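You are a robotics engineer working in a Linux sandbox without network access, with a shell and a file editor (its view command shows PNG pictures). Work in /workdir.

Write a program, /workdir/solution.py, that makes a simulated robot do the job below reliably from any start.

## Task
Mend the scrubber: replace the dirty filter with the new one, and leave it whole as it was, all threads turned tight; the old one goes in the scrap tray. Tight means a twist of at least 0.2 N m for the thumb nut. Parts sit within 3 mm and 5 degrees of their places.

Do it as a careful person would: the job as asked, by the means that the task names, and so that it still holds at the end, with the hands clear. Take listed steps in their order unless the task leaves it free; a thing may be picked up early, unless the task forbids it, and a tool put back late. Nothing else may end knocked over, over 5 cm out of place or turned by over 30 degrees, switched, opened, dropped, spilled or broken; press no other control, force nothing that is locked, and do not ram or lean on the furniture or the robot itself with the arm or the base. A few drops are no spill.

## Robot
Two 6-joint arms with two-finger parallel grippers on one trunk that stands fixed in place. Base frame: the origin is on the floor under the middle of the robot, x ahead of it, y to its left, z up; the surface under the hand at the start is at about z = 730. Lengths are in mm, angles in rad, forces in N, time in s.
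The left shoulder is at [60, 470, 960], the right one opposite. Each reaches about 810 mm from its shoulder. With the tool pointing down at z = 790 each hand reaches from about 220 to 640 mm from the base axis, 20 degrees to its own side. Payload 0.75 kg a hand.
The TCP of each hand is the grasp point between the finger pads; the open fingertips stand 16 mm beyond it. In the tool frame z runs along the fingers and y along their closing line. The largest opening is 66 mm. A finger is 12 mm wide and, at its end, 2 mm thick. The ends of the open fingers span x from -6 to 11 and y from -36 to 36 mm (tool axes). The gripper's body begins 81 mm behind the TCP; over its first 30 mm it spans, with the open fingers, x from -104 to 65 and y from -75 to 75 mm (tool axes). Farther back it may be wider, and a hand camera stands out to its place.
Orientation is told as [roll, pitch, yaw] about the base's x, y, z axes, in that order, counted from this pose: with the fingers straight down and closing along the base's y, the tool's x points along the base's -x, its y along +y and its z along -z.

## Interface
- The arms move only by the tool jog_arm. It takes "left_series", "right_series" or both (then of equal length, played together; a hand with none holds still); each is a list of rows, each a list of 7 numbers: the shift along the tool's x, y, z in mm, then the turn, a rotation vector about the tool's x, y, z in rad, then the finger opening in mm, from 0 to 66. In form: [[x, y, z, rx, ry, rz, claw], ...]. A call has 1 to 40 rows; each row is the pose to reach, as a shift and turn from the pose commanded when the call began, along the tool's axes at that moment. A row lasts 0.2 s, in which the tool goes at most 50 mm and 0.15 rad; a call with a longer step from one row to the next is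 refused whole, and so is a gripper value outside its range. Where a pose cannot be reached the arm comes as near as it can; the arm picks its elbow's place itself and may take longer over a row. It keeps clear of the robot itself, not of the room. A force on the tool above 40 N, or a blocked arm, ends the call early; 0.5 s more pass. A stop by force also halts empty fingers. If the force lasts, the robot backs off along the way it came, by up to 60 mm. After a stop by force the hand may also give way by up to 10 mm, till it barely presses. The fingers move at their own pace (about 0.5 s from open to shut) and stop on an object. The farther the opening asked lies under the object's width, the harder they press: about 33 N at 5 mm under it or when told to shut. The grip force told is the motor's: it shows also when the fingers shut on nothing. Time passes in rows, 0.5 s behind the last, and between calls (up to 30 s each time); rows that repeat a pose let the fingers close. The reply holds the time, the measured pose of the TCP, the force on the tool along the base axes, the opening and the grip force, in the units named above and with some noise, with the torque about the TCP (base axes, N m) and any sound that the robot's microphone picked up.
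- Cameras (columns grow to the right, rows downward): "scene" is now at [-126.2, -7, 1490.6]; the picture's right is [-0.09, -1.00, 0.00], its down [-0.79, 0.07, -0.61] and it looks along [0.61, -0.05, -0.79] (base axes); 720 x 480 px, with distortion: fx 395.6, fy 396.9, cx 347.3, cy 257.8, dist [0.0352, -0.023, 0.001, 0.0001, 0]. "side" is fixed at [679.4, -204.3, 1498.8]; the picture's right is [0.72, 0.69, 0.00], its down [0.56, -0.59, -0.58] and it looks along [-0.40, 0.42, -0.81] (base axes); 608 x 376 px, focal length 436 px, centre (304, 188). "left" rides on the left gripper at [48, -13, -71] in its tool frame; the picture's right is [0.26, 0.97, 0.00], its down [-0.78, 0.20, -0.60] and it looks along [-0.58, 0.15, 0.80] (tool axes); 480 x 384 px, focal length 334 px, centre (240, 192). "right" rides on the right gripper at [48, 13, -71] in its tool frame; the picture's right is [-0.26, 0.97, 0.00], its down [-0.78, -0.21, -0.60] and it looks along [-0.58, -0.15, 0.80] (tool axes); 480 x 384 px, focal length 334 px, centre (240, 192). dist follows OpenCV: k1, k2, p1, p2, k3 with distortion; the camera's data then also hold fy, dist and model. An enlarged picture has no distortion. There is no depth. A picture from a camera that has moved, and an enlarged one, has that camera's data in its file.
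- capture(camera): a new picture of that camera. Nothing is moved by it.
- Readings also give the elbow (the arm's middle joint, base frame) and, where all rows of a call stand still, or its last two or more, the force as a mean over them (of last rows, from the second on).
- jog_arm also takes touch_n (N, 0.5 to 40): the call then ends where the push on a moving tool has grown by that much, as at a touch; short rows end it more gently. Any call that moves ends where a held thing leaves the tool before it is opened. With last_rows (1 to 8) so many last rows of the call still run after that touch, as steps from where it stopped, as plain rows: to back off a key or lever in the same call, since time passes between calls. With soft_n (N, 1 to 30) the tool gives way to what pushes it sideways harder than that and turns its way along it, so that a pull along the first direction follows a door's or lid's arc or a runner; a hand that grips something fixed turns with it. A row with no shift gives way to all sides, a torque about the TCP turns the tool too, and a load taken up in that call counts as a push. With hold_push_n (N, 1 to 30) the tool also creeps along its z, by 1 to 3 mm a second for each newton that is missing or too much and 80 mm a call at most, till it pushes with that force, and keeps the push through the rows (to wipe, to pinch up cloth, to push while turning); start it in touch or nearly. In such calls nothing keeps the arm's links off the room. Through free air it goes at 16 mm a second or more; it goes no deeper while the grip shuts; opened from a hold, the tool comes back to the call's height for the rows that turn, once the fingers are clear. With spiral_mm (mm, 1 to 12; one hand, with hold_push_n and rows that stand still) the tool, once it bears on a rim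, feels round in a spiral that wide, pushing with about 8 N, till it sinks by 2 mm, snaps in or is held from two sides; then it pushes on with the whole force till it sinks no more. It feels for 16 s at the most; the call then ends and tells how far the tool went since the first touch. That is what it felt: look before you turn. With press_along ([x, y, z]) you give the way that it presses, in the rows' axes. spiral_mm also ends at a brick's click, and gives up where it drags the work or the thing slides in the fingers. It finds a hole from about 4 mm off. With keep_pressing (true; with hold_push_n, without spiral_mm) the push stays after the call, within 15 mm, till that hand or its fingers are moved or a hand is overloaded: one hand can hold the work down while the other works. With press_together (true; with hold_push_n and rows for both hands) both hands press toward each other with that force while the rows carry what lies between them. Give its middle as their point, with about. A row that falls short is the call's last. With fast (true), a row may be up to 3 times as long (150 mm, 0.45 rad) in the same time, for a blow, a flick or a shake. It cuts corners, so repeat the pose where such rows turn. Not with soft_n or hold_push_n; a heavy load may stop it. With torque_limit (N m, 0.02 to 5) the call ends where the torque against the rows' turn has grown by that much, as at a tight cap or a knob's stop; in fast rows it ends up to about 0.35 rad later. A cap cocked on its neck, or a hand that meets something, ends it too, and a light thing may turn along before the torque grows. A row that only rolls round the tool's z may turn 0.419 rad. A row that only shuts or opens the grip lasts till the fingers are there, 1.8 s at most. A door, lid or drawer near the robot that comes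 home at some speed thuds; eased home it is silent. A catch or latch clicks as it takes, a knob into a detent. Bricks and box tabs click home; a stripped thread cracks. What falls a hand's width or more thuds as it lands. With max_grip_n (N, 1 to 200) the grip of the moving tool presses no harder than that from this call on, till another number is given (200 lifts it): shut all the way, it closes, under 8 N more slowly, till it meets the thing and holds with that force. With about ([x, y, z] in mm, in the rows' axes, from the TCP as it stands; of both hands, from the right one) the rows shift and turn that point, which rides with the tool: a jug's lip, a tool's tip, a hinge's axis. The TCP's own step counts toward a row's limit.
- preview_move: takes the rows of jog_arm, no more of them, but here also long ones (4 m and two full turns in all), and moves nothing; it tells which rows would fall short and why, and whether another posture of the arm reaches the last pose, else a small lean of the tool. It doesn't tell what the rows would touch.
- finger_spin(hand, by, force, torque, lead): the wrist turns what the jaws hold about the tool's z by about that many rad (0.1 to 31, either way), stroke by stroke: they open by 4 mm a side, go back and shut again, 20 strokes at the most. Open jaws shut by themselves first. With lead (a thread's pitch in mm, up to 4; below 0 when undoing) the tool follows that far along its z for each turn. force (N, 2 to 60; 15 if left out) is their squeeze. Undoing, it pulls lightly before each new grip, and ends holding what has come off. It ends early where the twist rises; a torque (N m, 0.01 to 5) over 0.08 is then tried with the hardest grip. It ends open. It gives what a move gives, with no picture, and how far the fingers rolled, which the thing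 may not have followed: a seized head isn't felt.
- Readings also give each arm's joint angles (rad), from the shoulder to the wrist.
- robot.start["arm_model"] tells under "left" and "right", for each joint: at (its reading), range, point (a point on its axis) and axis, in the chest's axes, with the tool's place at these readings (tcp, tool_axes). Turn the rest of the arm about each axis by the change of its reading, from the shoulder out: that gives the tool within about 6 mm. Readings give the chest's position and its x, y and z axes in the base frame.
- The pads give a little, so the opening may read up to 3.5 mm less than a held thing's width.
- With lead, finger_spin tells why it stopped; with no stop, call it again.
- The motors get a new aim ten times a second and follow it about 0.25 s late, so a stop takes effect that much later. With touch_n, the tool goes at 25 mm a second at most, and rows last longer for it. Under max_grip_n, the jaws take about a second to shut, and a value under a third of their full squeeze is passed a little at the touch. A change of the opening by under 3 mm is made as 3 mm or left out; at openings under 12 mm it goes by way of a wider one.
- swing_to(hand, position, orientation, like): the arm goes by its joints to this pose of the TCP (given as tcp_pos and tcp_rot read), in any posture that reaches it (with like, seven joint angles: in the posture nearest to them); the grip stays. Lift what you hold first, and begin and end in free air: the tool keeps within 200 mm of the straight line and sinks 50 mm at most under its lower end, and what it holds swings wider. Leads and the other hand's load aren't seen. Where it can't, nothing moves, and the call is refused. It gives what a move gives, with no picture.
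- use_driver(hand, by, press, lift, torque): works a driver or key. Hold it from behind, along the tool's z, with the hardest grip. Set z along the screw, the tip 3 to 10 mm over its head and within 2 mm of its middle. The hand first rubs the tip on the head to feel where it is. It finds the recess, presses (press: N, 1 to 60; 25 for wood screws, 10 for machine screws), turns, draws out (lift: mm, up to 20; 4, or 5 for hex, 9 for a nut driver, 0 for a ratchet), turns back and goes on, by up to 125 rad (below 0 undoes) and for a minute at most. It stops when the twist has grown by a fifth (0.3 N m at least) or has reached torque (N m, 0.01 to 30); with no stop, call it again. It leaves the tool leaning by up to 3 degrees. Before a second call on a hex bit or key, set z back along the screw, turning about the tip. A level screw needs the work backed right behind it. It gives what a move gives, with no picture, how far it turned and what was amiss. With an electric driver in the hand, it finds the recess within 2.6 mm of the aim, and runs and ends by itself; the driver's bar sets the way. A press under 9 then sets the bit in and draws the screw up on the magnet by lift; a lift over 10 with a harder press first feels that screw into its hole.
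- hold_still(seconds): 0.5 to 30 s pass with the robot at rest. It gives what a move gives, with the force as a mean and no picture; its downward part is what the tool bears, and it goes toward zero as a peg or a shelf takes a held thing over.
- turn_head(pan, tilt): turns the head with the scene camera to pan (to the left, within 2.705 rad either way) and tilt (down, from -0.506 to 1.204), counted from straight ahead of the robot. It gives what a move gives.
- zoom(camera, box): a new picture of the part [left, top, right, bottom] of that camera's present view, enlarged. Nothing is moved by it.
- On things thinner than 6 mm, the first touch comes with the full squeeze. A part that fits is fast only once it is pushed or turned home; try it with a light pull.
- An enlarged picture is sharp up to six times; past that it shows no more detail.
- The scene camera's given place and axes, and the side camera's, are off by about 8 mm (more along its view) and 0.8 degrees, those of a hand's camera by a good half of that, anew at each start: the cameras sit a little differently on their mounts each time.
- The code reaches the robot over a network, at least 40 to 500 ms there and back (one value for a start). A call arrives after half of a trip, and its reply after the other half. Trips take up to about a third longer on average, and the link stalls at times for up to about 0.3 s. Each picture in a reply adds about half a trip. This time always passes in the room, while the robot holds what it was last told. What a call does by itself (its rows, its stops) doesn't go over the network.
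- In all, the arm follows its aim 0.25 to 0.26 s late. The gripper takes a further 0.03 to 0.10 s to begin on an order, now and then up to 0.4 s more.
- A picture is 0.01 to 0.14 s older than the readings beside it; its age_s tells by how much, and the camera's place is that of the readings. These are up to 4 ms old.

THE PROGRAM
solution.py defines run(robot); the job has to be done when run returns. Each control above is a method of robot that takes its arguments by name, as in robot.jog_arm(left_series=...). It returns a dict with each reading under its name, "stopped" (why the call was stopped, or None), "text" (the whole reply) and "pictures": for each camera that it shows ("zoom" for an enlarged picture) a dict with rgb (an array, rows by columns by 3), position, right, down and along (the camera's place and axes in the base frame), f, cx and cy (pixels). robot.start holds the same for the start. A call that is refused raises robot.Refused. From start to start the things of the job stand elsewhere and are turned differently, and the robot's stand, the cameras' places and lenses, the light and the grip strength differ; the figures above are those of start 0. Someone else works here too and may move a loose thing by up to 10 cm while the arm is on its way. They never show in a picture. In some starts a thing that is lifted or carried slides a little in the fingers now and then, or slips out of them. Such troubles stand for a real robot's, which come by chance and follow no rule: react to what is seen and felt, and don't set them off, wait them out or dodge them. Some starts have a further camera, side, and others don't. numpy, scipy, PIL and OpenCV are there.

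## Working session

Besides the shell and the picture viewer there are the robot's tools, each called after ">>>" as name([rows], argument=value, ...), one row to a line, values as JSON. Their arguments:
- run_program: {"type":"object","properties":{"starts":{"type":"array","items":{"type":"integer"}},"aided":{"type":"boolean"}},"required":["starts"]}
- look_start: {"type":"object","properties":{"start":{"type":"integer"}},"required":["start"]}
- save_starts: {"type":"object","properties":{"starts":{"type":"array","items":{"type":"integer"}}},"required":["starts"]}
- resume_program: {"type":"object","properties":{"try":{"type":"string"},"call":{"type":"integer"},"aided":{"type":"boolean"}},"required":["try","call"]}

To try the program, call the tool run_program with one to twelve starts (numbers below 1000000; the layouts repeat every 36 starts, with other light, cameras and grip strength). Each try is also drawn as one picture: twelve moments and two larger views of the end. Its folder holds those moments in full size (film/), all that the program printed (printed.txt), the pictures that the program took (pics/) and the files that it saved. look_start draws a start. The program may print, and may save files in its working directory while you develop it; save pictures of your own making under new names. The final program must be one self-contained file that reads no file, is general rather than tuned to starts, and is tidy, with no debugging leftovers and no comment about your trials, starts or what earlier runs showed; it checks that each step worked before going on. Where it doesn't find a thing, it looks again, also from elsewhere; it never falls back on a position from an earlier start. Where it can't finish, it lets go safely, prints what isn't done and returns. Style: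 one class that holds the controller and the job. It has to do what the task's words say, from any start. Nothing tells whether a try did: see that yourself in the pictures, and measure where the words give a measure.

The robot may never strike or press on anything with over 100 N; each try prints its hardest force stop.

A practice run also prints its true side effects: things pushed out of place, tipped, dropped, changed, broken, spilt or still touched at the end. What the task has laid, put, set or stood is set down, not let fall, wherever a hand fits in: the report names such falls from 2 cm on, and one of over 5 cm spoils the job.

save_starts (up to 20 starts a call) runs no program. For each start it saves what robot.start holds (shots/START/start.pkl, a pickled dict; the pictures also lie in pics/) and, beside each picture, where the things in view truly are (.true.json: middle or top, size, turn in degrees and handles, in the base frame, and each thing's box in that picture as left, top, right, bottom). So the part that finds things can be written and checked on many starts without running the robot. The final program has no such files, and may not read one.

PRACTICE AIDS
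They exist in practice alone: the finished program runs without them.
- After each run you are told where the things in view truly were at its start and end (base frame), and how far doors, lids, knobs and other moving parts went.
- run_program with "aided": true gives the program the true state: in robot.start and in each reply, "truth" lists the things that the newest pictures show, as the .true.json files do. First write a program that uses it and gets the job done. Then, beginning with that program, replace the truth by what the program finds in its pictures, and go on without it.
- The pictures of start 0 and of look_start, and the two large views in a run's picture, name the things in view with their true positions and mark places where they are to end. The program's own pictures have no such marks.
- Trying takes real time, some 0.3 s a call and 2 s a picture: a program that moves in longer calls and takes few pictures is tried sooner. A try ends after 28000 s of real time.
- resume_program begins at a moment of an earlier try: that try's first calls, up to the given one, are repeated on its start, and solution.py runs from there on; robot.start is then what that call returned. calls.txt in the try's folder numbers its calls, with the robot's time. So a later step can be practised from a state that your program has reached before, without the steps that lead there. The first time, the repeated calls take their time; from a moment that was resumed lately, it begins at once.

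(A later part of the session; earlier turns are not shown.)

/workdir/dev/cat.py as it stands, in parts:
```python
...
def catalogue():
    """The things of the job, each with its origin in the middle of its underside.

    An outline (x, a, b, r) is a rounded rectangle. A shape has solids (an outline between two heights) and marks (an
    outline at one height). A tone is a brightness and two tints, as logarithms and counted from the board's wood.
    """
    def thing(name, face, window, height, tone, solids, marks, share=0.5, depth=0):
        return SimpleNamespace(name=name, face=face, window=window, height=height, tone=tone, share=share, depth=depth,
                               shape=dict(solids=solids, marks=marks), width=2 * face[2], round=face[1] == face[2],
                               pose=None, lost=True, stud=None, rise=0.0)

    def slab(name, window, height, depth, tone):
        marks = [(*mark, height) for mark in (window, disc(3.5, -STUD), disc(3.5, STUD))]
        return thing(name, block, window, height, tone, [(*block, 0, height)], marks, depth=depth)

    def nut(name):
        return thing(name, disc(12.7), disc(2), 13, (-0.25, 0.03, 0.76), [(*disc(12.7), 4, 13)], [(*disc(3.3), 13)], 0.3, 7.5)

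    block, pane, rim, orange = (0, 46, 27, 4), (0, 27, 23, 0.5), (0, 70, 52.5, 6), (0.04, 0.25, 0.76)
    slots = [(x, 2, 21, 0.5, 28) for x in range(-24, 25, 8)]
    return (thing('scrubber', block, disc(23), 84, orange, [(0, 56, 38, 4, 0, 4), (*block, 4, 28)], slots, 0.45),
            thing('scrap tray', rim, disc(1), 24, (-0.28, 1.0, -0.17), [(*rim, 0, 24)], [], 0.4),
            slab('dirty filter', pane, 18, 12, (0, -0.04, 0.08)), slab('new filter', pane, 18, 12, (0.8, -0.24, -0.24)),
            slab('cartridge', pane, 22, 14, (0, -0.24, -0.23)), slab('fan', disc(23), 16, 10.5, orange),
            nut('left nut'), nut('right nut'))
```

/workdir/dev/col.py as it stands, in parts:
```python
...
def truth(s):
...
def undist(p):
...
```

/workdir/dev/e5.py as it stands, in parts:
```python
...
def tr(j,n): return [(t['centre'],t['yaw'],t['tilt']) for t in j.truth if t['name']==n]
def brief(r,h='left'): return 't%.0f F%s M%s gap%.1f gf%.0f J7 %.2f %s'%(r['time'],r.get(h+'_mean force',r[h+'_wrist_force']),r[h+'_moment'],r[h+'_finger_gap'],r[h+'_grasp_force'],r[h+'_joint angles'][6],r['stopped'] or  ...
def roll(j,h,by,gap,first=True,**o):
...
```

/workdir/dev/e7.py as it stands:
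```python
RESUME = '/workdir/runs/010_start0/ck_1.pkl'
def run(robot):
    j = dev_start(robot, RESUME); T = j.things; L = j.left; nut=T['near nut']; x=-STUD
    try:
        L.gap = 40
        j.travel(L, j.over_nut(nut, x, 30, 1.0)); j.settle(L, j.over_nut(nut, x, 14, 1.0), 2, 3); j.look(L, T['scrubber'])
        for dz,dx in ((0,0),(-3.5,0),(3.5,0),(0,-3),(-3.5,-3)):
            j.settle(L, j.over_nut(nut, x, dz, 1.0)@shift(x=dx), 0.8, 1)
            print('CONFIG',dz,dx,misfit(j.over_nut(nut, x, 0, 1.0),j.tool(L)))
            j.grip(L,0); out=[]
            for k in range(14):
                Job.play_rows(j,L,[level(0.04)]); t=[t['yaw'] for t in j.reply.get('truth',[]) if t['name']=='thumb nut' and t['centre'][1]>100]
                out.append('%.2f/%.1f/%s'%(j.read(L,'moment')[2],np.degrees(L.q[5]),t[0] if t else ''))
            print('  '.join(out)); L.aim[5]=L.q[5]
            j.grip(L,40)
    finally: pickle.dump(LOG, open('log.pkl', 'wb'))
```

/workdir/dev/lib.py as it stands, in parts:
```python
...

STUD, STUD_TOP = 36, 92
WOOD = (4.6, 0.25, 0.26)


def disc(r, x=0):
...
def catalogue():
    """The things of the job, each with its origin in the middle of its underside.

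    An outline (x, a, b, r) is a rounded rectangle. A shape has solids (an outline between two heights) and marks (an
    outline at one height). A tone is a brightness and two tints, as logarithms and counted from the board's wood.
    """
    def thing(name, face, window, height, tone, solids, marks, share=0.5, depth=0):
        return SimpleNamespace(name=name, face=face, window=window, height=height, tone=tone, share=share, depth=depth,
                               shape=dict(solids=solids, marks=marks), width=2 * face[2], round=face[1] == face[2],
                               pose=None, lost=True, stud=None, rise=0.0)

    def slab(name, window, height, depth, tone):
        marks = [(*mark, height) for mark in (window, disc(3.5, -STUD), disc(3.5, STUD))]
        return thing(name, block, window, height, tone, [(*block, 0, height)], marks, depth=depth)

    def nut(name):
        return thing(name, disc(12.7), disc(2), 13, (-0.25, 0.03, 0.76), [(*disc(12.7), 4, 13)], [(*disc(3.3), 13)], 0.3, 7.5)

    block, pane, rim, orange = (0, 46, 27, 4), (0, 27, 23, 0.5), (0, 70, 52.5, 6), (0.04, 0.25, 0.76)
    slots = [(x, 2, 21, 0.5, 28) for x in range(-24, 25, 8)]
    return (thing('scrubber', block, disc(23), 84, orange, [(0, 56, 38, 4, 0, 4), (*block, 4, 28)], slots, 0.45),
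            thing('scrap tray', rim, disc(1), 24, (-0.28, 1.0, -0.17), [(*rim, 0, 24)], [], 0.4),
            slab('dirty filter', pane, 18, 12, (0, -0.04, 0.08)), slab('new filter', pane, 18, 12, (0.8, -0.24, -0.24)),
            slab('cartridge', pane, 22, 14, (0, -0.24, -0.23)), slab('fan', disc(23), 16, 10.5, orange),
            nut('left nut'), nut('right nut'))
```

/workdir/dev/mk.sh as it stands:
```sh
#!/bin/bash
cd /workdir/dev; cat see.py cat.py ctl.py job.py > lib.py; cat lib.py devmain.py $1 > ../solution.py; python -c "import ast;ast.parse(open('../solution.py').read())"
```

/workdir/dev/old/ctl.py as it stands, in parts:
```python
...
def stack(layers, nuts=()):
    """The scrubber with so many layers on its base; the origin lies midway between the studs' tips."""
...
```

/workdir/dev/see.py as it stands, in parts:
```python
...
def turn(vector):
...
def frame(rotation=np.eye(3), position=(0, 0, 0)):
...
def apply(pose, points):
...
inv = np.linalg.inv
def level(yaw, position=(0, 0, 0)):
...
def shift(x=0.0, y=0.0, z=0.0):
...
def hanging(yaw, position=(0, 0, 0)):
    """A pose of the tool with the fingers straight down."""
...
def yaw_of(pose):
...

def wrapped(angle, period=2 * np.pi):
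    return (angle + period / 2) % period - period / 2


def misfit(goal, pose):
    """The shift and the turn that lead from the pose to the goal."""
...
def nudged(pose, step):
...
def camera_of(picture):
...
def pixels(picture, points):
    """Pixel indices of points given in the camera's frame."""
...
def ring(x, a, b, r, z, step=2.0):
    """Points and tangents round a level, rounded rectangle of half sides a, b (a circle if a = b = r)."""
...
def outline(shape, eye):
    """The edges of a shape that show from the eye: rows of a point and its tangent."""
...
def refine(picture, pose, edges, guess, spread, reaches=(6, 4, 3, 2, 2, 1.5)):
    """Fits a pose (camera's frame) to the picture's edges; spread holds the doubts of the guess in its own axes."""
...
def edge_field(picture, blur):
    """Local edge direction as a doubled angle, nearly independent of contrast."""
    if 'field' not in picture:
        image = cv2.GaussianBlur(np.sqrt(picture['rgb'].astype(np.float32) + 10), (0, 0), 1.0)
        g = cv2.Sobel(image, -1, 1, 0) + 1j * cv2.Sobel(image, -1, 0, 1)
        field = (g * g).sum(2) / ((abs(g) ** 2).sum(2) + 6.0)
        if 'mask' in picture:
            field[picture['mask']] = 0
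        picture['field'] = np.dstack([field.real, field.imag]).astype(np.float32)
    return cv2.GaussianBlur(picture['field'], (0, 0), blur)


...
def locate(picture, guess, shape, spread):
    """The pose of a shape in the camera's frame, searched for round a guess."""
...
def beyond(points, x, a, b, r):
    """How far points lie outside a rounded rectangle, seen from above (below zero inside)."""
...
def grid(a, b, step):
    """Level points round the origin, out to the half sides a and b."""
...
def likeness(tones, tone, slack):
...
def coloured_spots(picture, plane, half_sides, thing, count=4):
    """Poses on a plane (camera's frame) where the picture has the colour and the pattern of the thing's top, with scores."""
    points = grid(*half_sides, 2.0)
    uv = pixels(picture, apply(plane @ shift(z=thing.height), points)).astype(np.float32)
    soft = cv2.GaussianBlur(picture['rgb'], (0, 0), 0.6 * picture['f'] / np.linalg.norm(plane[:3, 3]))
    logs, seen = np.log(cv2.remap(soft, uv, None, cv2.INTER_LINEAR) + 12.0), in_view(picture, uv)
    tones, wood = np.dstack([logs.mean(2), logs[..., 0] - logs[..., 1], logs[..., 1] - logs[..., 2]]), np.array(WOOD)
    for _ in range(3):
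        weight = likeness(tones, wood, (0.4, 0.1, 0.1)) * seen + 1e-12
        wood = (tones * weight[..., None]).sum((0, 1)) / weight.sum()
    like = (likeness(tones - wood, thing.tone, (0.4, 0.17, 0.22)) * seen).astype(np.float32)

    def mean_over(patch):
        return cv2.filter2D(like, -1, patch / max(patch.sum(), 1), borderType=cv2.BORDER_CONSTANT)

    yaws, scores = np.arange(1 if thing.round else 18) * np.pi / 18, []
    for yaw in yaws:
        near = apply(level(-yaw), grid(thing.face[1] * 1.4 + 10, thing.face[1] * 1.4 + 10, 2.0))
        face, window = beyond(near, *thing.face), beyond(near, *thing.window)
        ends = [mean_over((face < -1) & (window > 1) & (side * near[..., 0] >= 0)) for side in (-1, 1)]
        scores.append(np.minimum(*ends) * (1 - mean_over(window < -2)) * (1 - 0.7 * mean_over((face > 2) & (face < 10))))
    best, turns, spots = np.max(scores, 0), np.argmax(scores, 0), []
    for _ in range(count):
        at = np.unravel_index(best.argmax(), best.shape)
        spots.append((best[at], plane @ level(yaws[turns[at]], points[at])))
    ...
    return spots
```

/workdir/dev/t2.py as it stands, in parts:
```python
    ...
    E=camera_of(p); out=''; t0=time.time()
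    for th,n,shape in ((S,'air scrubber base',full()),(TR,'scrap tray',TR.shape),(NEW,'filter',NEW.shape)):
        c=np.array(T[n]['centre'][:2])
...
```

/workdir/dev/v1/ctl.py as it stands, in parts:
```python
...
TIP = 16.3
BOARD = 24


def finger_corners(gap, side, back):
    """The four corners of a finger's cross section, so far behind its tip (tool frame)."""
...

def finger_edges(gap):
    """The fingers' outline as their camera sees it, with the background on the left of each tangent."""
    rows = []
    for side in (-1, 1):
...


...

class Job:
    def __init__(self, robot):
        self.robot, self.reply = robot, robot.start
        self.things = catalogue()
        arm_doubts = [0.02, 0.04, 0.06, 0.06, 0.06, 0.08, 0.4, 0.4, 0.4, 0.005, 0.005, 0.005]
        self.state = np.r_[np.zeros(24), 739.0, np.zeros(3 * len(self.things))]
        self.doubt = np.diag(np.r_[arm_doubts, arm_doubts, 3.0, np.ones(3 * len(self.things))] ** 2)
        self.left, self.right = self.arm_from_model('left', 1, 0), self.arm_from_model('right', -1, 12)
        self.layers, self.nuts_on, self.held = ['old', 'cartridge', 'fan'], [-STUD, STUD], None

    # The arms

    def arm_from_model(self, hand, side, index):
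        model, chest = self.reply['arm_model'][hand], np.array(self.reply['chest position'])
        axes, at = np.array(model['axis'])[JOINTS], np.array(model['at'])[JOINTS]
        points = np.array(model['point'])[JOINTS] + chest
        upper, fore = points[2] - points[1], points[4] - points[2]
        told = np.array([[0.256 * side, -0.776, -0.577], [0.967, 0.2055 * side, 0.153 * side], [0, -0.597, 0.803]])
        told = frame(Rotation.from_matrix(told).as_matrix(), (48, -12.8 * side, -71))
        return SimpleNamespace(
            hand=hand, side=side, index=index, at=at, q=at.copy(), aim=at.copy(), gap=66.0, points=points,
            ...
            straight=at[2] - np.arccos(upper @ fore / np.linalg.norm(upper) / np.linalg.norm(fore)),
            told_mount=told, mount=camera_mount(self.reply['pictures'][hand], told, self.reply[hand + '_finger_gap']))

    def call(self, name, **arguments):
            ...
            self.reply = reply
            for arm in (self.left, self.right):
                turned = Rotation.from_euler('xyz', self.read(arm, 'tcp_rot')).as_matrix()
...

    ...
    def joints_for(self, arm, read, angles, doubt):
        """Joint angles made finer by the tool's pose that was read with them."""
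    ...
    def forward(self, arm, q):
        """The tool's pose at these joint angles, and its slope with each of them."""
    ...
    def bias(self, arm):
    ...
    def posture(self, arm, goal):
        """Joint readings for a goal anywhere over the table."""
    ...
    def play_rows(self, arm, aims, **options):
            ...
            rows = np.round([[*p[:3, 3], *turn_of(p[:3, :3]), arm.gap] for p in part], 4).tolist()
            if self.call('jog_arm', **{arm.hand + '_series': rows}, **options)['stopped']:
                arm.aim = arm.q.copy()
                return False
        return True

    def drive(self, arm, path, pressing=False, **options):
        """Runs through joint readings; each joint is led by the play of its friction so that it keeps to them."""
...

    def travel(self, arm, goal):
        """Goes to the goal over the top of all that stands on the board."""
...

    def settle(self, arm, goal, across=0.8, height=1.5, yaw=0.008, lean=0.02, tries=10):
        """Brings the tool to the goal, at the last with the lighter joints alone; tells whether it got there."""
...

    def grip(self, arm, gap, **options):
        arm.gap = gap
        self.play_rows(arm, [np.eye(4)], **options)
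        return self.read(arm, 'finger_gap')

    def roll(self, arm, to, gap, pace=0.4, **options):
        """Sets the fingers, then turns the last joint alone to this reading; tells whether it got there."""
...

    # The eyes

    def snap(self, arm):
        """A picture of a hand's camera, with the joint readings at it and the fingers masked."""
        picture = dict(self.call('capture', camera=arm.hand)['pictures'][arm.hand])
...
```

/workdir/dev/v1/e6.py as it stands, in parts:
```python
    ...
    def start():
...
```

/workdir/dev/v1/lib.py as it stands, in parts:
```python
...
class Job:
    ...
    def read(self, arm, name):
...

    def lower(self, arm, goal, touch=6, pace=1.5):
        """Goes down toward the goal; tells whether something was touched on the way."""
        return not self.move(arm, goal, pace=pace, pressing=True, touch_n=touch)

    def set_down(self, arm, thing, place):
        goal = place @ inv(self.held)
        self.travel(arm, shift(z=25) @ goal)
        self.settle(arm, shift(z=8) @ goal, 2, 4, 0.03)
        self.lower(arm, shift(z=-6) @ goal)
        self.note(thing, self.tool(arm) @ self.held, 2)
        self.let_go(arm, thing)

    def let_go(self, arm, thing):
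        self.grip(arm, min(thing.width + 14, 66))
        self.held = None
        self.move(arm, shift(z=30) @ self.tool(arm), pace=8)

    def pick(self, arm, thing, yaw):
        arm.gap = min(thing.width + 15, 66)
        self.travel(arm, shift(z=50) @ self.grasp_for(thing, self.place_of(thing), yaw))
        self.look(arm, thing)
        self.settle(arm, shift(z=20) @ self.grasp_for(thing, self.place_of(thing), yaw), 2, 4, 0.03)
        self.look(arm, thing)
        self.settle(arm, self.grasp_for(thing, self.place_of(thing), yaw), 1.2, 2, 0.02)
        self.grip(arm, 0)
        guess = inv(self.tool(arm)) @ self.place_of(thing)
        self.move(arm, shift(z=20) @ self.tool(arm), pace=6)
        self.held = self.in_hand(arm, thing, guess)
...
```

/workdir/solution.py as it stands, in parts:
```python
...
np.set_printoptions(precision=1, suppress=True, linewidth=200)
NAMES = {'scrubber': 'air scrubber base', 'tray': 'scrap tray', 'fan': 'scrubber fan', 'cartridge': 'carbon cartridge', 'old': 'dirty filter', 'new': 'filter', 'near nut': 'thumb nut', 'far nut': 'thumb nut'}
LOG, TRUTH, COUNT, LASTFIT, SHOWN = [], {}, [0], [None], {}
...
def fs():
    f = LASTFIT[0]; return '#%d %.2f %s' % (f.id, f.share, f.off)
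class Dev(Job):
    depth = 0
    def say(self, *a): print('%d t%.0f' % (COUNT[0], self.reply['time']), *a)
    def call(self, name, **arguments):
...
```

View /tmp/a.png

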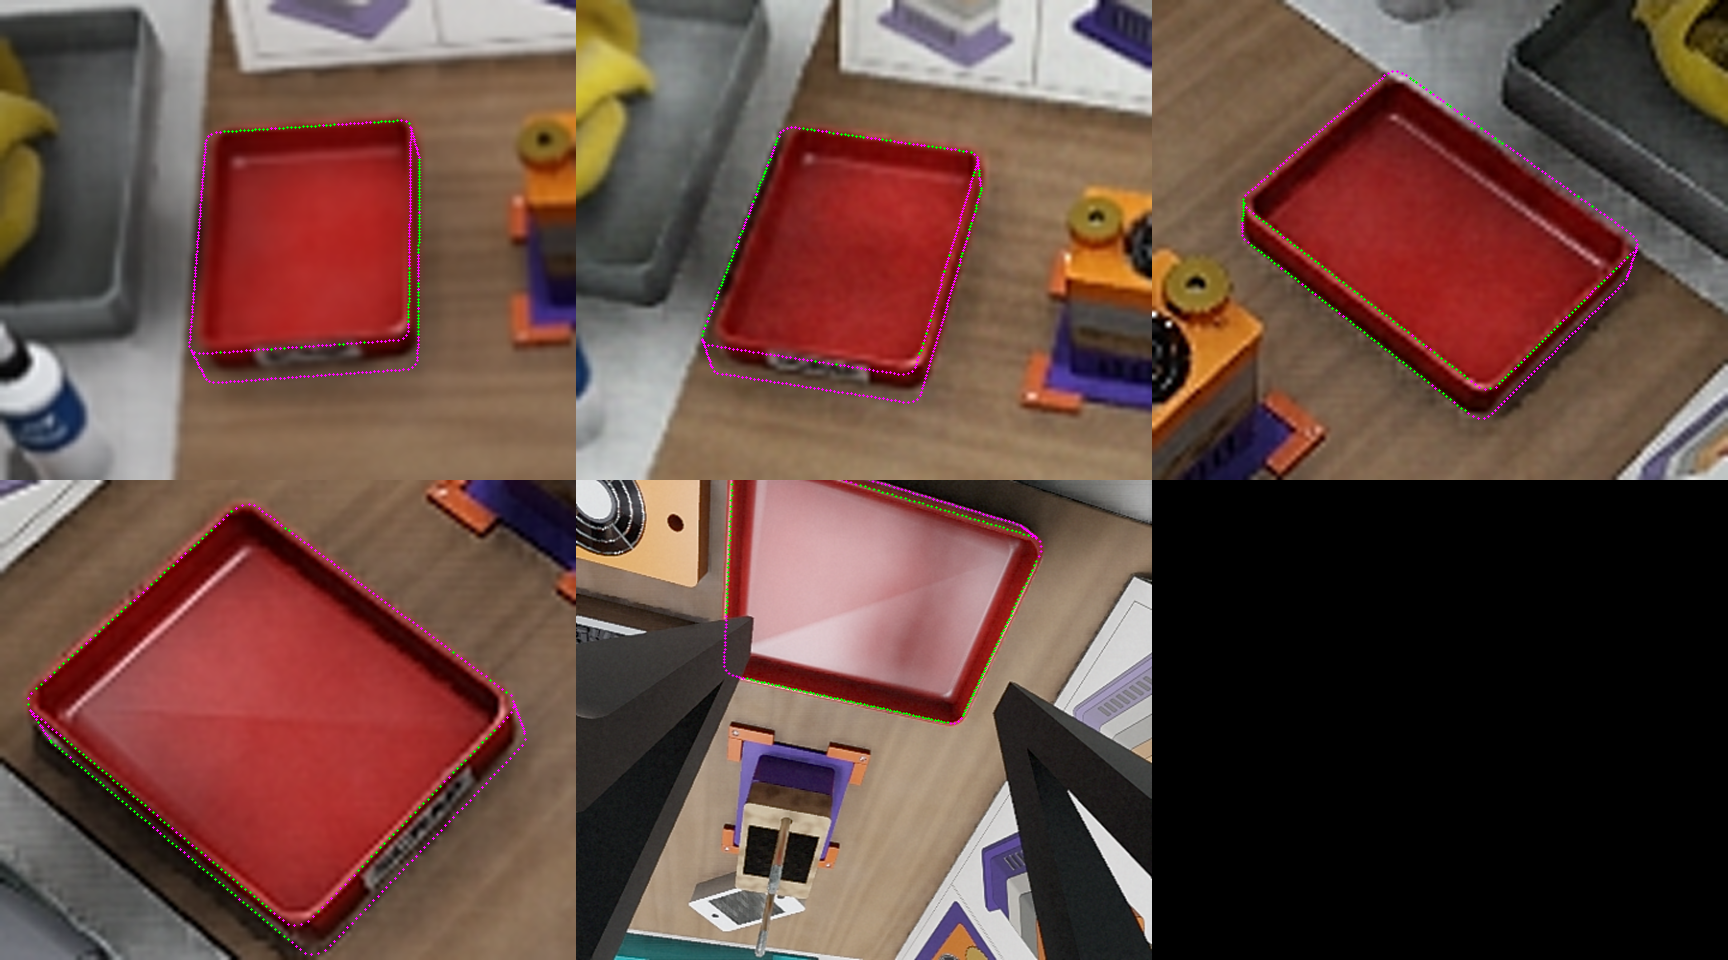

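```bash
cd /workdir/dev; python - <<'EOF'
s=open('see.py').read()
s=s.replace("""    like = (likeness(tones - wood, thing.tone, (0.4, 0.17, 0.22)) * seen).astype(np.float32)

    def mean_over(patch):
        return cv2.filter2D(like, -1, patch / max(patch.sum(), 1), borderType=cv2.BORDER_CONSTANT)
""","""    like = likeness(tones - wood, thing.tone, (0.4, 0.17, 0.22)) * seen
    bare = np.maximum(like, likeness(tones, wood, (0.3, 0.1, 0.1)))

    def mean_over(patch, image=like):
        return cv2.filter2D(image.astype(np.float32), -1, patch / max(patch.sum(), 1), borderType=cv2.BORDER_CONSTANT)
""").replace("(1 - mean_over(window < -2))","(1 - mean_over(window < -2, bare))")
open('see.py','w').write(s)
EOF
cat see.py cat.py > lib.py; python t2.py scene 4 | cut -d'|' -f1,4; cat > t4.py <<'EOF'
from col import *
P=[]
for s in range(0,36,3):
  for cam in ('scene','side'):
    st=pickle.load(open('../shots/%d/start.pkl'%s,'rb')); p=undist(st['pictures'][cam]); T=truth(s)
    E=camera_of(p); c=T['scrap tray']['centre']
    p=dict(p,rgb=cv2.resize(p['rgb'],None,fx=2,fy=2,interpolation=cv2.INTER_CUBIC),f=p['f']*2,cx=p['cx']*2,cy=p['cy']*2)
    sh=dict(solids=[(0,66,51,8,0,24)],marks=[])
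    P.append((p,locate(p,inv(E)@shift(c[0],c[1],739),sh,(10,10,2,.01,.01,.08)).pose))
for b in (49.5,50.5,51.5,52.5):
  print(b,[ '%.2f'%np.mean([refine(p,g,outline(dict(solids=[(0,a,b,8,0,24)],marks=[]),inv(g)[:3,3]),g,(4,4,2,.01,.01,.08)).share for p,g in P]) for a in (62,63.5,65,66.5,68,70)])
EOF
python t4.py
```

```text
0  | new f (0.68 0.65    5   -1   0) (0.57 0.22  228 -125  45) 2.2
4  | new f (0.82 0.73   11    9  -0) (0.45 0.13  318 -183  63) 2.1
8  | new f (0.83 0.67  -10    4  -0) (0.55 0.25  195  278 -23) 2.1
12  | new f (0.78 0.74   -6    5  -1) (0.55 0.28  299 -192 -10) 2.1
16  | new f (0.89 0.62    0   -3  -1) (0.36 0.07  235 -186 -41) 2.1
20  | new f (0.71 0.66  -10    8  -0) (0.43 0.19  316 -154 -89) 2.1
24  | new f (0.72 0.60  -13   -4   0) (0.64 0.19  274 -133  64) 2.1
28  | new f (0.79 0.54   11   -1  -1) (0.47 0.11  133 -197  -7) 2.1
32  | new f (0.84 0.63   -7    1  -0) (0.55 0.17  317 -251  23) 2.1
49.5 ['0.50', '0.51', '0.55', '0.57', '0.56', '0.52']
50.5 ['0.50', '0.53', '0.56', '0.58', '0.57', '0.55']
51.5 ['0.49', '0.52', '0.55', '0.57', '0.57', '0.54']
52.5 ['0.50', '0.52', '0.55', '0.56', '0.55', '0.52']
```

```bash
cd /workdir; sed -i 's/(0, 70, 52.5, 6)/(0, 67, 51, 8)/' dev/cat.py; awk '/===== 9/,0' runs/011_start0/printed.txt | cut -c1-170 | head -70; echo; awk '/===== 1 /,/===== 2 /' runs/010_start0/printed.txt | cut -c1-150 | head -50
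```

```text
===== 9 call 264
266 t566 look near nut True #29 0.55 [ 0.9 -1.  -0.2  0.1  0.1 -0. ] s0 [244.8 125.  741.4] 0.0 [ 17  -5  -5 -66  17 -48]
267 t569 settle 1 True [-0.9 -1.2  0.8 -0.1  0.2 -0.2]
268 t569 look near nut True #30 0.42 [ 0.6 -0.  -0.4 -0.1 -0.   0. ] s0 [245.1 125.  741.3] -0.0 [ 17  -5  -5 -66  17 -48]
275 t582 settle 7 True [-0.3  0.7 -1.1  0.3  0.4 -0. ]
276 t583    TRUE nut 243,121,746,155,0 295,120,745,165,0
276 t583 roll J7 1.132 gap 24.5 33.0 F [1.2, -3.8, -0.1] M [0.08, 0.08, 0.0] [245.9 124.3 764.6]
277 t585    TRUE nut 244,120,766,155,1 295,120,745,165,0
277 t585 move  [246.4 123.5 784.7] [-0.5  0.8 -0.1  0.4  0.3 -0.1] [0.5, 0.0, -4.0]
278 t585 in_hand near nut #31 0.37 [-0.  -0.5 -0.1  0.3  0.1 -0. ] (array([ 1. ,  0.3, 23.4]), array([ -0.6,  -0.6, -57.3]))
279 t591    TRUE nut 380,120,860,-98,1 295,120,745,165,0
280 t593    TRUE nut 383,119,844,-97,0 295,120,745,165,0
281 t595    TRUE nut 382,120,843,-97,0 295,120,745,165,0
281 t595 settle 2 True [ 0.1  0.7  0.  -0.1  0.1 -0.2]
282 t595 in_hand near nut #32 0.53 [ 0.3 -0.1 -0.2  0.1 -0.1  0. ] (array([ 0.8,  0.2, 23.6]), array([ -0.5,  -0.7, -57.3]))
282 t595 look scrubber False #33 0.53 [ 3.3 -1.3 -4.6 -2.   0.4  0.6] s107 [382.1  88.6 741.3] -89.8 [ 17  -5  -5 -66  17 -48]
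283 t598 STOP jog_arm stopped in row 9 (left hand): the force on the tool changed by as much as was asked; the c
283 t598    TRUE cartridge 381,85,778,-90,0; nut 381,121,836,-97,0 295,120,745,165,0
283 t598 move press [381.1 126.5 855.1] [ 0.8 -1.1 -4.2 -0.1 -0.3 -0.1] [-2.6, 1.9, 4.7]
285 t603    TRUE base 380,85,786,-90,1; fan 381,85,798,-90,1; cartridge 381,85,779,-90,1; filter 352,178,767,94,164; nut 381,122,835,-51,1 295,120,745,165,0
285 t603 roll J7 -2.745 gap 25.2 14.9 F [-1.4, 1.8, -3.0] M [-0.08, -0.12, 0.05] [380.6 126.3 855. ]
287 t608    TRUE base 380,85,785,-90,0; fan 380,85,797,-90,0; cartridge 381,85,778,-90,0; nut 380,121,834,-51,0 295,120,745,165,0
288 t608 rise 7.62 #34 0.54 [-0.5 -0.8  2.5  0.1 -0.1 -0. ]
289 t610 settle 1 True [ 0.9 -1.  -0.3 -0.   0.  -0.5]
290 t615    TRUE base 380,85,786,-91,1; fan 380,85,798,-91,1; cartridge 381,85,779,-91,1; nut 380,121,834,-5,1 295,120,745,165,0
290 t615 roll J7 -2.731 gap 25.2 9.9 F [1.1, -0.5, 0.6] M [0.12, -0.03, -0.02] [381.  124.4 854.9]
291 t615    TRUE base 380,85,786,-90,1
292 t620    TRUE base 380,85,785,-90,0; fan 381,85,797,-90,0; cartridge 381,85,778,-90,0; nut 380,121,834,-5,0 295,120,745,165,0
293 t620 rise 6.57 #35 0.63 [-0.3 -0.5 -0.2  0.  -0.  -0. ]
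294 t627    TRUE base 380,85,786,-91,0; fan 381,84,798,-90,0; cartridge 381,84,779,-90,0; nut 380,121,833,43,0 295,120,745,165,0
294 t627 roll J7 -2.727 gap 25.2 9.6 F [0.6, -1.0, 0.4] M [0.1, 0.05, -0.02] [381.6 124.  854.6]
295 t627    TRUE fan 381,84,797,-90,0; cartridge 381,84,778,-90,0; nut 380,121,833,42,0 295,120,745,165,0
296 t632    TRUE base 380,85,785,-90,0
297 t632 rise 5.66 #36 0.56 [-0.4 -0.5 -0.   0.1 -0.  -0. ]
298 t638    TRUE base 380,85,786,-91,0; fan 381,84,797,-91,0; cartridge 381,84,778,-91,0; nut 380,120,833,90,0 295,120,745,165,0
298 t638 roll J7 -2.728 gap 25.2 10.2 F [-0.2, 0.8, 0.2] M [0.06, 0.09, 0.03] [381.8 123.7 855. ]
300 t643    TRUE base 380,85,785,-91,0; fan 381,84,797,-90,0; cartridge 381,84,778,-90,0; nut 381,121,832,90,0 295,120,745,165,0
301 t643 rise 4.72 #37 0.56 [-0.2 -0.4 -0.1  0.2 -0.   0. ]
302 t645 settle 1 True [ 0.3  0.6  1.3  0.1  0.1 -0.3]
303 t650    TRUE base 380,85,786,-90,0; fan 381,85,797,-90,0; cartridge 381,85,778,-90,0; nut 381,122,831,135,0 295,120,745,165,0
303 t650 roll J7 -2.735 gap 25.2 9.7 F [-2.8, 3.0, 0.7] M [-0.01, -0.14, 0.01] [381.9 125.3 849.1]
304 t650    TRUE base 380,85,785,-90,0; cartridge 381,84,778,-90,0; nut 381,121,831,135,0 295,120,745,165,0
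305 t655    TRUE dirty 417,238,763,-90,14; cartridge 381,85,778,-90,0
306 t655 rise 3.82 #38 0.49 [-0.4 -0.1 -0.   0.1 -0.  -0. ]
308 t659 settle 2 True [ 0.   0.3  0.2  0.2 -0.  -0.7]
309 t664    TRUE base 380,85,787,-91,1; fan 380,84,799,-90,1; cartridge 380,84,780,-90,1; filter 352,178,767,93,164; nut 379,120,832,-180,1 295,120,745,165,0
309 t664 roll J7 -2.733 gap 25.2 10.1 F [4.1, -4.3, 0.1] M [0.12, 0.13, 0.01] [381.8 123.3 853.6]
310 t664    TRUE base 380,84,787,-91,1; cartridge 381,84,780,-90,1; nut 380,120,832,180,1 295,120,745,165,0
311 t669    TRUE base 380,85,785,-90,0; fan 381,84,797,-90,0; cartridge 381,84,778,-90,0; nut 380,121,830,-180,0 295,120,745,165,0
312 t669 rise 2.24 #39 0.56 [-0.7 -0.7 -0.7  0.2 -0.2  0. ]
313 t672 settle 1 True [ 0.1  0.7 -2.4  0.4  0.1 -0.6]
314 t676    TRUE base 380,85,785,-91,0; nut 381,121,829,-83,0 295,120,745,165,0
314 t676 roll J7 -2.733 gap 25.5 10.6 F [-1.9, 1.1, 1.4] M [0.01, 0.12, 0.1] [381.7 124.8 850.2]
317 t681 rise 2.16 #40 0.54 [-0.4 -0.1  0.8  0.  -0.  -0. ]
318 t688 STOP jog_arm stopped in row 13 (left hand): the torque grew by the amount asked; the commanded pose is 
318 t688    TRUE base 381,85,785,-90,0; fan 381,84,797,-89,0; cartridge 381,84,778,-89,0; nut 381,121,830,-84,0 295,120,745,165,0
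318 t688 roll J7 -1.092 gap 25.2 9.4 F [0.5, 0.3, 1.1] M [0.06, 0.04, -0.08] [381.7 125.8 847.9]
320 t692    TRUE base 380,85,785,-90,0; fan 381,84,797,-90,0; cartridge 381,84,778,-90,0; nut 380,121,829,-84,0 295,120,745,165,0
321 t694 settle 1 True [-0.   0.7 -1.1  0.3  0.2 -0.4]
322 t695    TRUE base 381,84,785,-90,0; fan 381,83,797,-90,0; cartridge 381,83,778,-90,0; nut 381,120,830,-84,0 295,120,745,165,0
322 t695 roll J7 1.004 gap 24.8 33.3 F [1.4, 0.4, 0.1] M [0.08, -0.01, 0.02] [382.  124.  848.2]
323 t697    TRUE nut 381,120,830,-85,0 295,120,745,165,0
323 t697 roll J7 0.991 gap 24.8 32.9 F [0.6, 1.2, 0.2] M [-0.04, -0.06, 0.24] [382.  124.  848.2]
324 t699    TRUE base 380,84,785,-90,0; nut 381,120,830,-87,0 295,120,745,165,0
324 t699 roll J7 0.958 gap 24.8 32.8 F [-0.6, 1.2, -0.2] M [-0.05, -0.08, 0.22] [381.7 124.2 848.1]
325 t701    TRUE cartridge 381,84,778,-90,0; nut 381,120,830,-88,0 295,120,745,165,0
325 t701 roll J7 0.935 gap 24.8 32.7 F [0.7, 0.0, 0.1] M [-0.02, 0.01, 0.26] [381.8 124.2 847.9]
326 t703    TRUE fan 381,84,797,-90,0; nut 381,120,830,-90,0 295,120,745,165,0
326 t703 roll J7 0.902 gap 24.8 32.9 F [-0.9, 1.8, -0.1] M [-0.02, -0.06, 0.27] [381.8 124.2 847.9]
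327 t705    TRUE base 380,84,785,-91,0; nut 381,120,830,-92,0 295,120,745,165,0

===== 1 call 7
10 t26 settle 2 True [ 1.6  0.5  2.   0.2 -0.  -0. ]
11 t26 look scrubber True #3 0.69 [ 0.1 -0.1  0.1 -0.   0.1 -0. ] s0 [381.2  90.3 739.8] -89.9 [ 13   5  -9 -62  20 -62]
14 t31 settle 3 True [ 0.1 -0.   1.5 -0.4 -0.  -0.1]
15 t36    TRUE nut 380,121,830,-136,0 380,49,829,-90,0
15 t36 roll J7 2.731 gap 24.5 33.3 F [-0.4, -0.3, 6.3] M [0.08, 0.0, -0.04] [381.7 125.4 844.7]
17 t40 rise 0.38 #4 0.57 [ 0.3  0.1 -0.5  0.1  0.1 -0. ]
18 t45    TRUE nut 380,121,831,177,0 380,49,829,-90,0
18 t45 roll J7 2.724 gap 24.5 33.5 F [-0.4, 0.3, 2.3] M [-0.06, 0.27, -0.05] [381.2 125.8 844.3]
19 t49    TRUE nut 380,121,831,177,0 381,49,829,-90,0
20 t49 rise 1.09 #5 0.55 [-0.1  0.2 -0.2  0.  -0.  -0. ]
21 t52 settle 1 True [-1.  -0.7  1.8 -0.2  0.  -0.5]
22 t56    TRUE fan 381,85,815,-90,0; base 381,85,785,-90,0; dirty 381,85,776,-90,0; nut 381,121,832,130,0 381,49,829,-90,0; cartridge 381,85,796,-90,0
22 t56 roll J7 2.720 gap 24.5 32.8 F [2.2, -3.1, 0.8] M [0.18, 0.09, -0.05] [381.5 125.8 846.7]
23 t60    TRUE nut 381,121,832,131,0 381,49,829,-90,0
24 t60 rise 1.72 #6 0.54 [ 0.2  0.2 -0.2  0.   0.1  0. ]
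25 t62 settle 1 True [-0.4 -0.4 -1.5  0.   0.2  0.4]
26 t67    TRUE fan 380,85,815,-90,0; base 380,85,785,-90,0; dirty 380,85,776,-90,0; nut 380,121,833,85,0 380,49,829,-90,0; cartridge 380,85,796,-90,0
26 t67 roll J7 2.733 gap 24.5 33.0 F [0.8, -0.3, 0.2] M [-0.05, 0.04, -0.03] [380.7 126.  849.8]
27 t71    TRUE nut 380,121,833,86,0 380,49,829,-90,0
28 t71 rise 3.23 #7 0.53 [ 0.   0.1  0.6  0.   0.1 -0. ]
29 t76    TRUE nut 380,121,834,38,0 380,49,829,-90,0
29 t76 roll J7 2.721 gap 24.5 33.1 F [-1.3, 1.0, 1.3] M [0.08, 0.0, -0.04] [380.8 125.6 851.7]
31 t80 rise 3.65 #8 0.57 [ 0.6 -0.2 -0.5  0.   0.2 -0. ]
33 t84 settle 2 True [ 0.4  0.  -0.   0.2  0.  -0.1]
34 t89    TRUE nut 380,121,834,-7,0 381,49,829,-90,0
34 t89 roll J7 2.743 gap 24.5 33.0 F [-1.7, 2.1, 10.3] M [0.09, -0.15, -0.07] [381.1 125.9 849.8]
35 t93    TRUE nut 380,121,835,-7,0 380,49,829,-90,0
36 t93 rise 4.48 #9 0.56 [ 0.5 -0.2 -0.   0.   0.1 -0. ]
37 t98    TRUE nut 381,120,835,-54,0 381,49,829,-90,0
37 t98 roll J7 2.726 gap 24.5 32.6 F [-1.3, 0.5, 7.7] M [0.0, -0.12, 0.0] [381.3 125.9 848.8]
38 t102    TRUE nut 380,120,835,-54,0 380,49,829,-90,0
39 t102 rise 5.63 #10 0.55 [ 0.9  0.4  0.3 -0.2  0.2 -0. ]
41 t106 settle 2 True [ 0.6  0.2 -0.4  0.2 -0.   0.5]
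42 t111    TRUE nut 381,121,836,-99,0 381,49,829,-90,0
42 t111 roll J7 2.735 gap 24.5 32.7 F [1.1, -2.3, -0.2] M [0.08, 0.03, -0.05] [381.2 126.6 852.9]
43 t113    TRUE nut 380,121,845,-98,0 381,49,829,-90,0
43 t113 move  [381.  126.5 861.9] [ 0.2  0.1  1.  -0.1 -0.1 -0.6] [-0.1, 0.9, -3.6]
44 t113    TRUE nut 380,121,846,-98,0 381,49,829,-90,0
44 t113 in_hand near nut #11 0.55 [ 0.1  0.1 -1.5 -0.7 -0.2 -0. ] (array([ 0.3,  0.1, 23.3]), array([  0.2,   0.7, -57.3]))
45 t113    TRUE nut 381,120,846,-98,0 381,49,829,-90,0
45 t113 look scrubber True #12 0.59 [ 0.2  0.1  0.3  0.  -0.2  0.1] s0 [381.1  90.4 739.8] -89.9 [ 13   5  -9 -63  20 -61]
46 t120    TRUE nut 247,118,775,155,1 381,49,829,-90,0
47 t122    TRUE nut 245,121,755,155,1 381,49,829,-90,0
47 t122 settle 1 True [-0.3 -0.7  0.8 -0.   0.  -0.5]
48 t124    TRUE nut 243,122,746,155,1 381,49,829,-90,0
48 t124 move press [245.4 126.3 761. ] [ 1.  -1.3 -3.9 -0.1 -0.4 -0.1] [-3.8, 6.9, 15.7]
49 t126 roll J7 1.134 gap 24.5 32.7 F [-3.1, 5.9, 16.7] M [0.23, 0.06, -0.02] [245.5 126.1 761. ]
50 t127    TRUE nut 243,122,745,155,0 381,49,829,-90,0
52 t129 look near nut True #13 0.48 [ 0.4 -0.1 -1.6 -0.1 -0.   0. ] s2 [244.8 126.8 738.8] 0.1 [ 13   6  -7 -63  17 -60]
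```

```bash
cd /workdir/dev; python - <<'EOF'
s=open('ctl.py').read()
head,rest=s.split("class Job:\n")
head=head.replace("BOARD = 24\n","")
head=head.replace('''def finger_edges(gap):''','''def hand_points(gap):
    """Points on the fingers and on the underside of the gripper's body (tool frame)."""
    body = grid(84, 75, 12).reshape(-1, 3) + (-20, 0, -81)
    body[body[:, 0] < -50, 2] -= 14
    return np.vstack([body] + [finger_corners(gap, side, back) for side in (-1, 1) for back in range(0, 81, 8)])


def finger_edges(gap):''')
arms=rest[rest.index("    # The arms"):rest.index("    # The eyes")]
arms=arms.replace("told_mount=told, mount=","load=None, held=None, opening=66.0, told_mount=told,\n            mount=")
arms=arms.replace("""            if self.call('jog_arm', **{arm.hand + '_series': rows}, **options)['stopped']:
                arm.aim = arm.q.copy()
                return False
        return True
""","""            stopped = self.call('jog_arm', **{arm.hand + '_series': rows}, **options)['stopped']
            if stopped:
                arm.aim = arm.q.copy()
            if arm.load and self.read(arm, 'finger_gap') < arm.load.width - 9:
                thing = self.release(arm)
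                thing.lost = True
                raise InterruptedError(f'the {thing.name} slipped out of the hand')
            if stopped and not options.keys() & {'touch_n', 'torque_limit'}:
                raise InterruptedError(f'the {arm.hand} hand was stopped')
            if stopped:
                return False
        return True
""")
a,b=arms.index("    def travel("),arms.index("    def settle(")
arms=arms[:a]+'''    def lower(self, arm, goal, touch=6, pace=1.5):
        """Goes down toward the goal until something is touched."""
        self.move(arm, goal, pace=pace, pressing=True, touch_n=touch)

    def travel(self, arm, goal):
        """Goes to the goal over the top of all that stands on the way."""
        tool, (x, y, z) = self.tool(arm), self.state[24:27]
        if np.linalg.norm(goal[:2, 3] - tool[:2, 3]) < 40 and abs(self.posture(arm, goal)[5] - arm.q[5]) < 0.3:
            return self.move(arm, goal, pace=14)
        passes = np.linalg.norm(np.linspace(tool[:2, 3], goal[:2, 3]) - (x, y), axis=1).min() < 130
        safe = z + (138 if passes else 80)
        up, over = ([shift(z=safe - pose[2, 3]) @ pose] if pose[2, 3] < safe - 4 else [] for pose in (tool, goal))
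        return self.move(arm, *up, *over, goal)

    def rest(self, arm):
        """Takes the hand aside, out of the way of the other hand and of the cameras."""
        goal = hanging(0, arm.points[0] + (240, -110 * arm.side, 0))
        goal[2, 3] = TABLE + 270
        if np.linalg.norm(goal[:3, 3] - self.tool(arm)[:3, 3]) > 50:
            self.travel(arm, goal)

    def shortfall(self, arm, goal):
        """By about how many mm the goal is out of the arm's reach."""
        off = misfit(goal, self.tool(arm, self.posture(arm, goal)))
        return max(np.linalg.norm(off[:3]) + 250 * np.linalg.norm(off[3:]) - 4, 0)

'''+arms[b:]
arms=arms.replace('''    def grip(self, arm, gap, **options):
        arm.gap = gap
        self.play_rows(arm, [np.eye(4)], **options)
        return self.read(arm, 'finger_gap')
''','''    def grip(self, arm, gap):
        arm.gap = gap
        self.play_rows(arm, [np.eye(4)], max_grip_n=200)
        return self.read(arm, 'finger_gap')

    def release(self, arm):
        """Notes that the hand's load is loose from now on, where the hand had it."""
        thing, arm.load = arm.load, None
        thing.pose = self.tool(arm) @ arm.held
        return thing
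''')
init='''class Job:
    """Controls the robot and mends the scrubber.

    A step that goes wrong raises InterruptedError and is taken up again; RuntimeError gives the job up.
    """

    def __init__(self, robot):
        self.robot, self.reply = robot, robot.start
        self.things = catalogue()
        self.scrubber, self.tray, self.old, self.new, self.cartridge, self.fan, *self.nuts = self.things
        self.layers = [self.old, self.cartridge, self.fan]
        self.nuts[0].stud, self.nuts[1].stud = -STUD, STUD
        # The state: for each arm the errors of six joints and of its camera's mount, then the scrubber's x, y, z and yaw.
        arm_doubts = [0.02, 0.04, 0.06, 0.06, 0.06, 0.08, 0.4, 0.4, 0.4, 0.005, 0.005, 0.005]
        self.state = np.r_[np.zeros(26), TABLE + 9, 0]
        self.doubt = np.diag(np.r_[arm_doubts, arm_doubts, 12, 12, 3, 0.03] ** 2)
        self.arms = self.left, self.right = self.arm_from_model('left', 1, 0), self.arm_from_model('right', -1, 12)
        self.scene, self.scene_shift, self.stud_shift = None, np.zeros(3), 0j

'''
open('ctl.py','w').write(head+init+arms.replace("for arm in (self.left, self.right):","for arm in self.arms:"))
s=open('cat.py').read()
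s=s.replace("STUD, STUD_TOP = 36, 92\n","TABLE = 730\nSTUD, STUD_TOP = 36, 92\n").replace("pose=None, lost=True,","pose=None, lost=False,")
open('cat.py','w').write(s)
EOF
cat > eye.py <<'EOF'
    # The eyes

    def mount(self, arm, state=None):
        return nudged(arm.mount, (self.state if state is None else state)[arm.index + 6:arm.index + 12])

    def eye(self, arm, q, state):
        return self.forward(arm, q + state[arm.index:arm.index + 6])[0] @ self.mount(arm, state)

    def masked(self, picture, *clouds):
        """A copy of the picture without the parts that these clouds of points (camera's frame) cover."""
        mask = np.zeros(picture['rgb'].shape[:2], np.uint8)
        for cloud in clouds:
            cv2.fillConvexPoly(mask, cv2.convexHull(pixels(picture, cloud).astype(np.int32)), 1)
        mask = cv2.dilate(mask, np.ones((7, 7), np.uint8)) > 0
        return {**picture, 'mask': mask | picture.get('mask', False), 'field': None}

    def snap(self, arm):
        """A picture of a hand's camera, with the joint readings at it and the fingers masked."""
        picture = dict(self.call('capture', camera=arm.hand)['pictures'][arm.hand])
        picture['q'] = self.joints_for(arm, camera_of(picture) @ inv(arm.told_mount), arm.q, 0.002)
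        picture['eye'] = self.eye(arm, picture['q'], self.state)
        fingers = [np.vstack([finger_corners(self.read(arm, 'finger_gap'), side, back) for back in (0, 60)]) for side in (-1, 1)]
        return self.masked(picture, *(apply(inv(arm.mount), finger) for finger in fingers))

    def overview(self, camera, plane, half_sides):
        """An enlarged picture of a level area, from the scene camera or the side camera."""
        whole = self.scene if camera == 'scene' else self.robot.start['pictures'][camera]
        corners = np.array([(x * half_sides[0], y * half_sides[1], z) for x in (-1, 1) for y in (-1, 1) for z in (0, 60)])
        uv = np.clip(pixels(whole, apply(inv(camera_of(whole)) @ plane, corners)), 0, whole['rgb'].shape[1::-1])
        box = [int(edge) for edge in (*uv.min(0), *uv.max(0))]
        picture = dict(self.call('zoom', camera=camera, box=box)['pictures']['zoom'])
        picture['eye'] = shift(*self.scene_shift * (camera == 'scene')) @ camera_of(picture)
        return picture

    def view(self, arm, pose, height, swing=0.0):
        """Brings a hand's camera to look at a place, from the side of the arm's shoulder but for the swing."""
        self.rest(self.right if arm is self.left else self.left)
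        way = pose[:2, 3] - arm.points[0, :2]
        yaw, back = np.arctan2(way[1], way[0]) + swing, max(30, np.linalg.norm(way) - 560)
        self.travel(arm, hanging(yaw, (*pose[:2, 3] - back * np.array([np.cos(yaw), np.sin(yaw)]), self.state[26] + height)))

    def shape_of(self, thing):
        if thing is not self.scrubber:
            return thing.shape
        solids, marks, z = list(thing.shape['solids']), thing.shape['marks'], self.stack_top([])
        for layer in self.layers:
            solids += [(*solid[:4], solid[4] + z, solid[5] + z) for solid in layer.shape['solids']]
            marks, z = [(*layer.window, layer.height + z)], z + layer.height
        for nut in self.nuts:
            if nut.stud:
                solids += [(nut.stud, *solid[1:4], solid[4] + z + nut.rise, solid[5] + z + nut.rise) for solid in nut.shape['solids']]
                marks = marks + [(nut.stud, *mark[1:4], mark[4] + z + nut.rise) for mark in nut.shape['marks']]
        solids += [(*disc(3, x), z, STUD_TOP - 1) for x in (-STUD, STUD) if x not in [nut.stud for nut in self.nuts]]
        return dict(solids=solids, marks=marks)

    def stack_top(self, layers):
        return self.scrubber.shape['solids'][-1][5] + sum(layer.height for layer in layers)

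    def on_stack(self, x=0.0, z=0.0):
        return self.scrubber.pose @ shift(x, 0, self.stack_top(self.layers) + z)

    def note_scrubber(self, state):
        self.state, self.scrubber.pose = state, level(state[27], state[24:27])

    def sight(self, arm, picture=None):
        """Finds the scrubber as it should be, and learns its place and the arm's errors; tells whether it was there."""
        picture = picture or self.snap(arm)
        if arm.load:
            picture = self.masked(picture, apply(inv(self.mount(arm)) @ arm.held, skin(arm.load)))
        drift = np.zeros(len(self.state))
        drift[arm.index:arm.index + 6], drift[24:] = 0.0006, (0.5, 0.5, 0, 0.005)
        self.doubt += np.diag(drift ** 2)

        def expected(state):
            return inv(self.eye(arm, picture['q'], state)) @ level(state[27], state[24:27])

        def slopes(state):
            pose = expected(state)
            return np.array([misfit(expected(state + 1e-4 * unit), pose) for unit in np.eye(len(state))]).T / 1e-4

        guess, slope = expected(self.state), slopes(self.state)
        axes = np.kron(np.eye(2), guess[:3, :3])
        spread = np.sqrt(np.diag(axes.T @ slope @ self.doubt @ slope.T @ axes)) + np.repeat([1.5, 0.008], 3)
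        fit = locate(picture, guess, self.shape_of(self.scrubber), spread)
        noise = 4 * inv(fit.firmness + np.eye(6) * 1e-3) + np.diag(np.repeat([0.3, 0.003], 3) ** 2)
        state = self.state
        for _ in range(3):
            slope = slopes(state)
            error, weight = misfit(fit.pose, expected(state)) + slope @ (state - self.state), inv(slope @ self.doubt @ slope.T + noise)
            gain = self.doubt @ slope.T @ weight
            state = self.state + gain @ error
        self.surprise = error @ weight @ error
        if fit.share < self.scrubber.share or self.surprise > 50:
            return False
        self.doubt -= gain @ slope @ self.doubt
        self.note_scrubber(state)
        return True

    def sight_again(self):
        """Looks at the scrubber from other sides, ready to find it shifted; tells whether it was there."""
        for swing in (0, 1.2, -1.2):
            self.view(self.left, self.scrubber.pose, 150, swing)
            if self.sight(self.left):
                return True
            self.doubt[24:, 24:] += np.diag([6, 6, 0, 0.06]) ** 2
        return False

    def look(self, arm, thing, spread):
        """Finds a loose thing near its noted pose with a hand's camera; tells whether it was there."""
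        picture = self.snap(arm)
        spread = (*spread[:5], 0.001 if thing.round else spread[5])
        fit = locate(picture, inv(picture['eye']) @ thing.pose, thing.shape, spread)
        thing.lost = fit.share < thing.share
        if not thing.lost:
            pose = picture['eye'] @ fit.pose
            thing.pose = level(yaw_of(pose), pose[:3, 3]) if tilt_of(pose) < 0.04 else pose
        return not thing.lost

    def check_hold(self, arm, picture=None):
        """Measures how the hand holds its load; tells whether the load could be made out."""
        picture, thing = picture or self.snap(arm), arm.load
        for slack in (1, 3):
            spread = np.array((2, 1, 2, 0.02, 0.06, 0.001) if thing.round else (4, 1.2, 3, 0.03, 0.06, 0.03))
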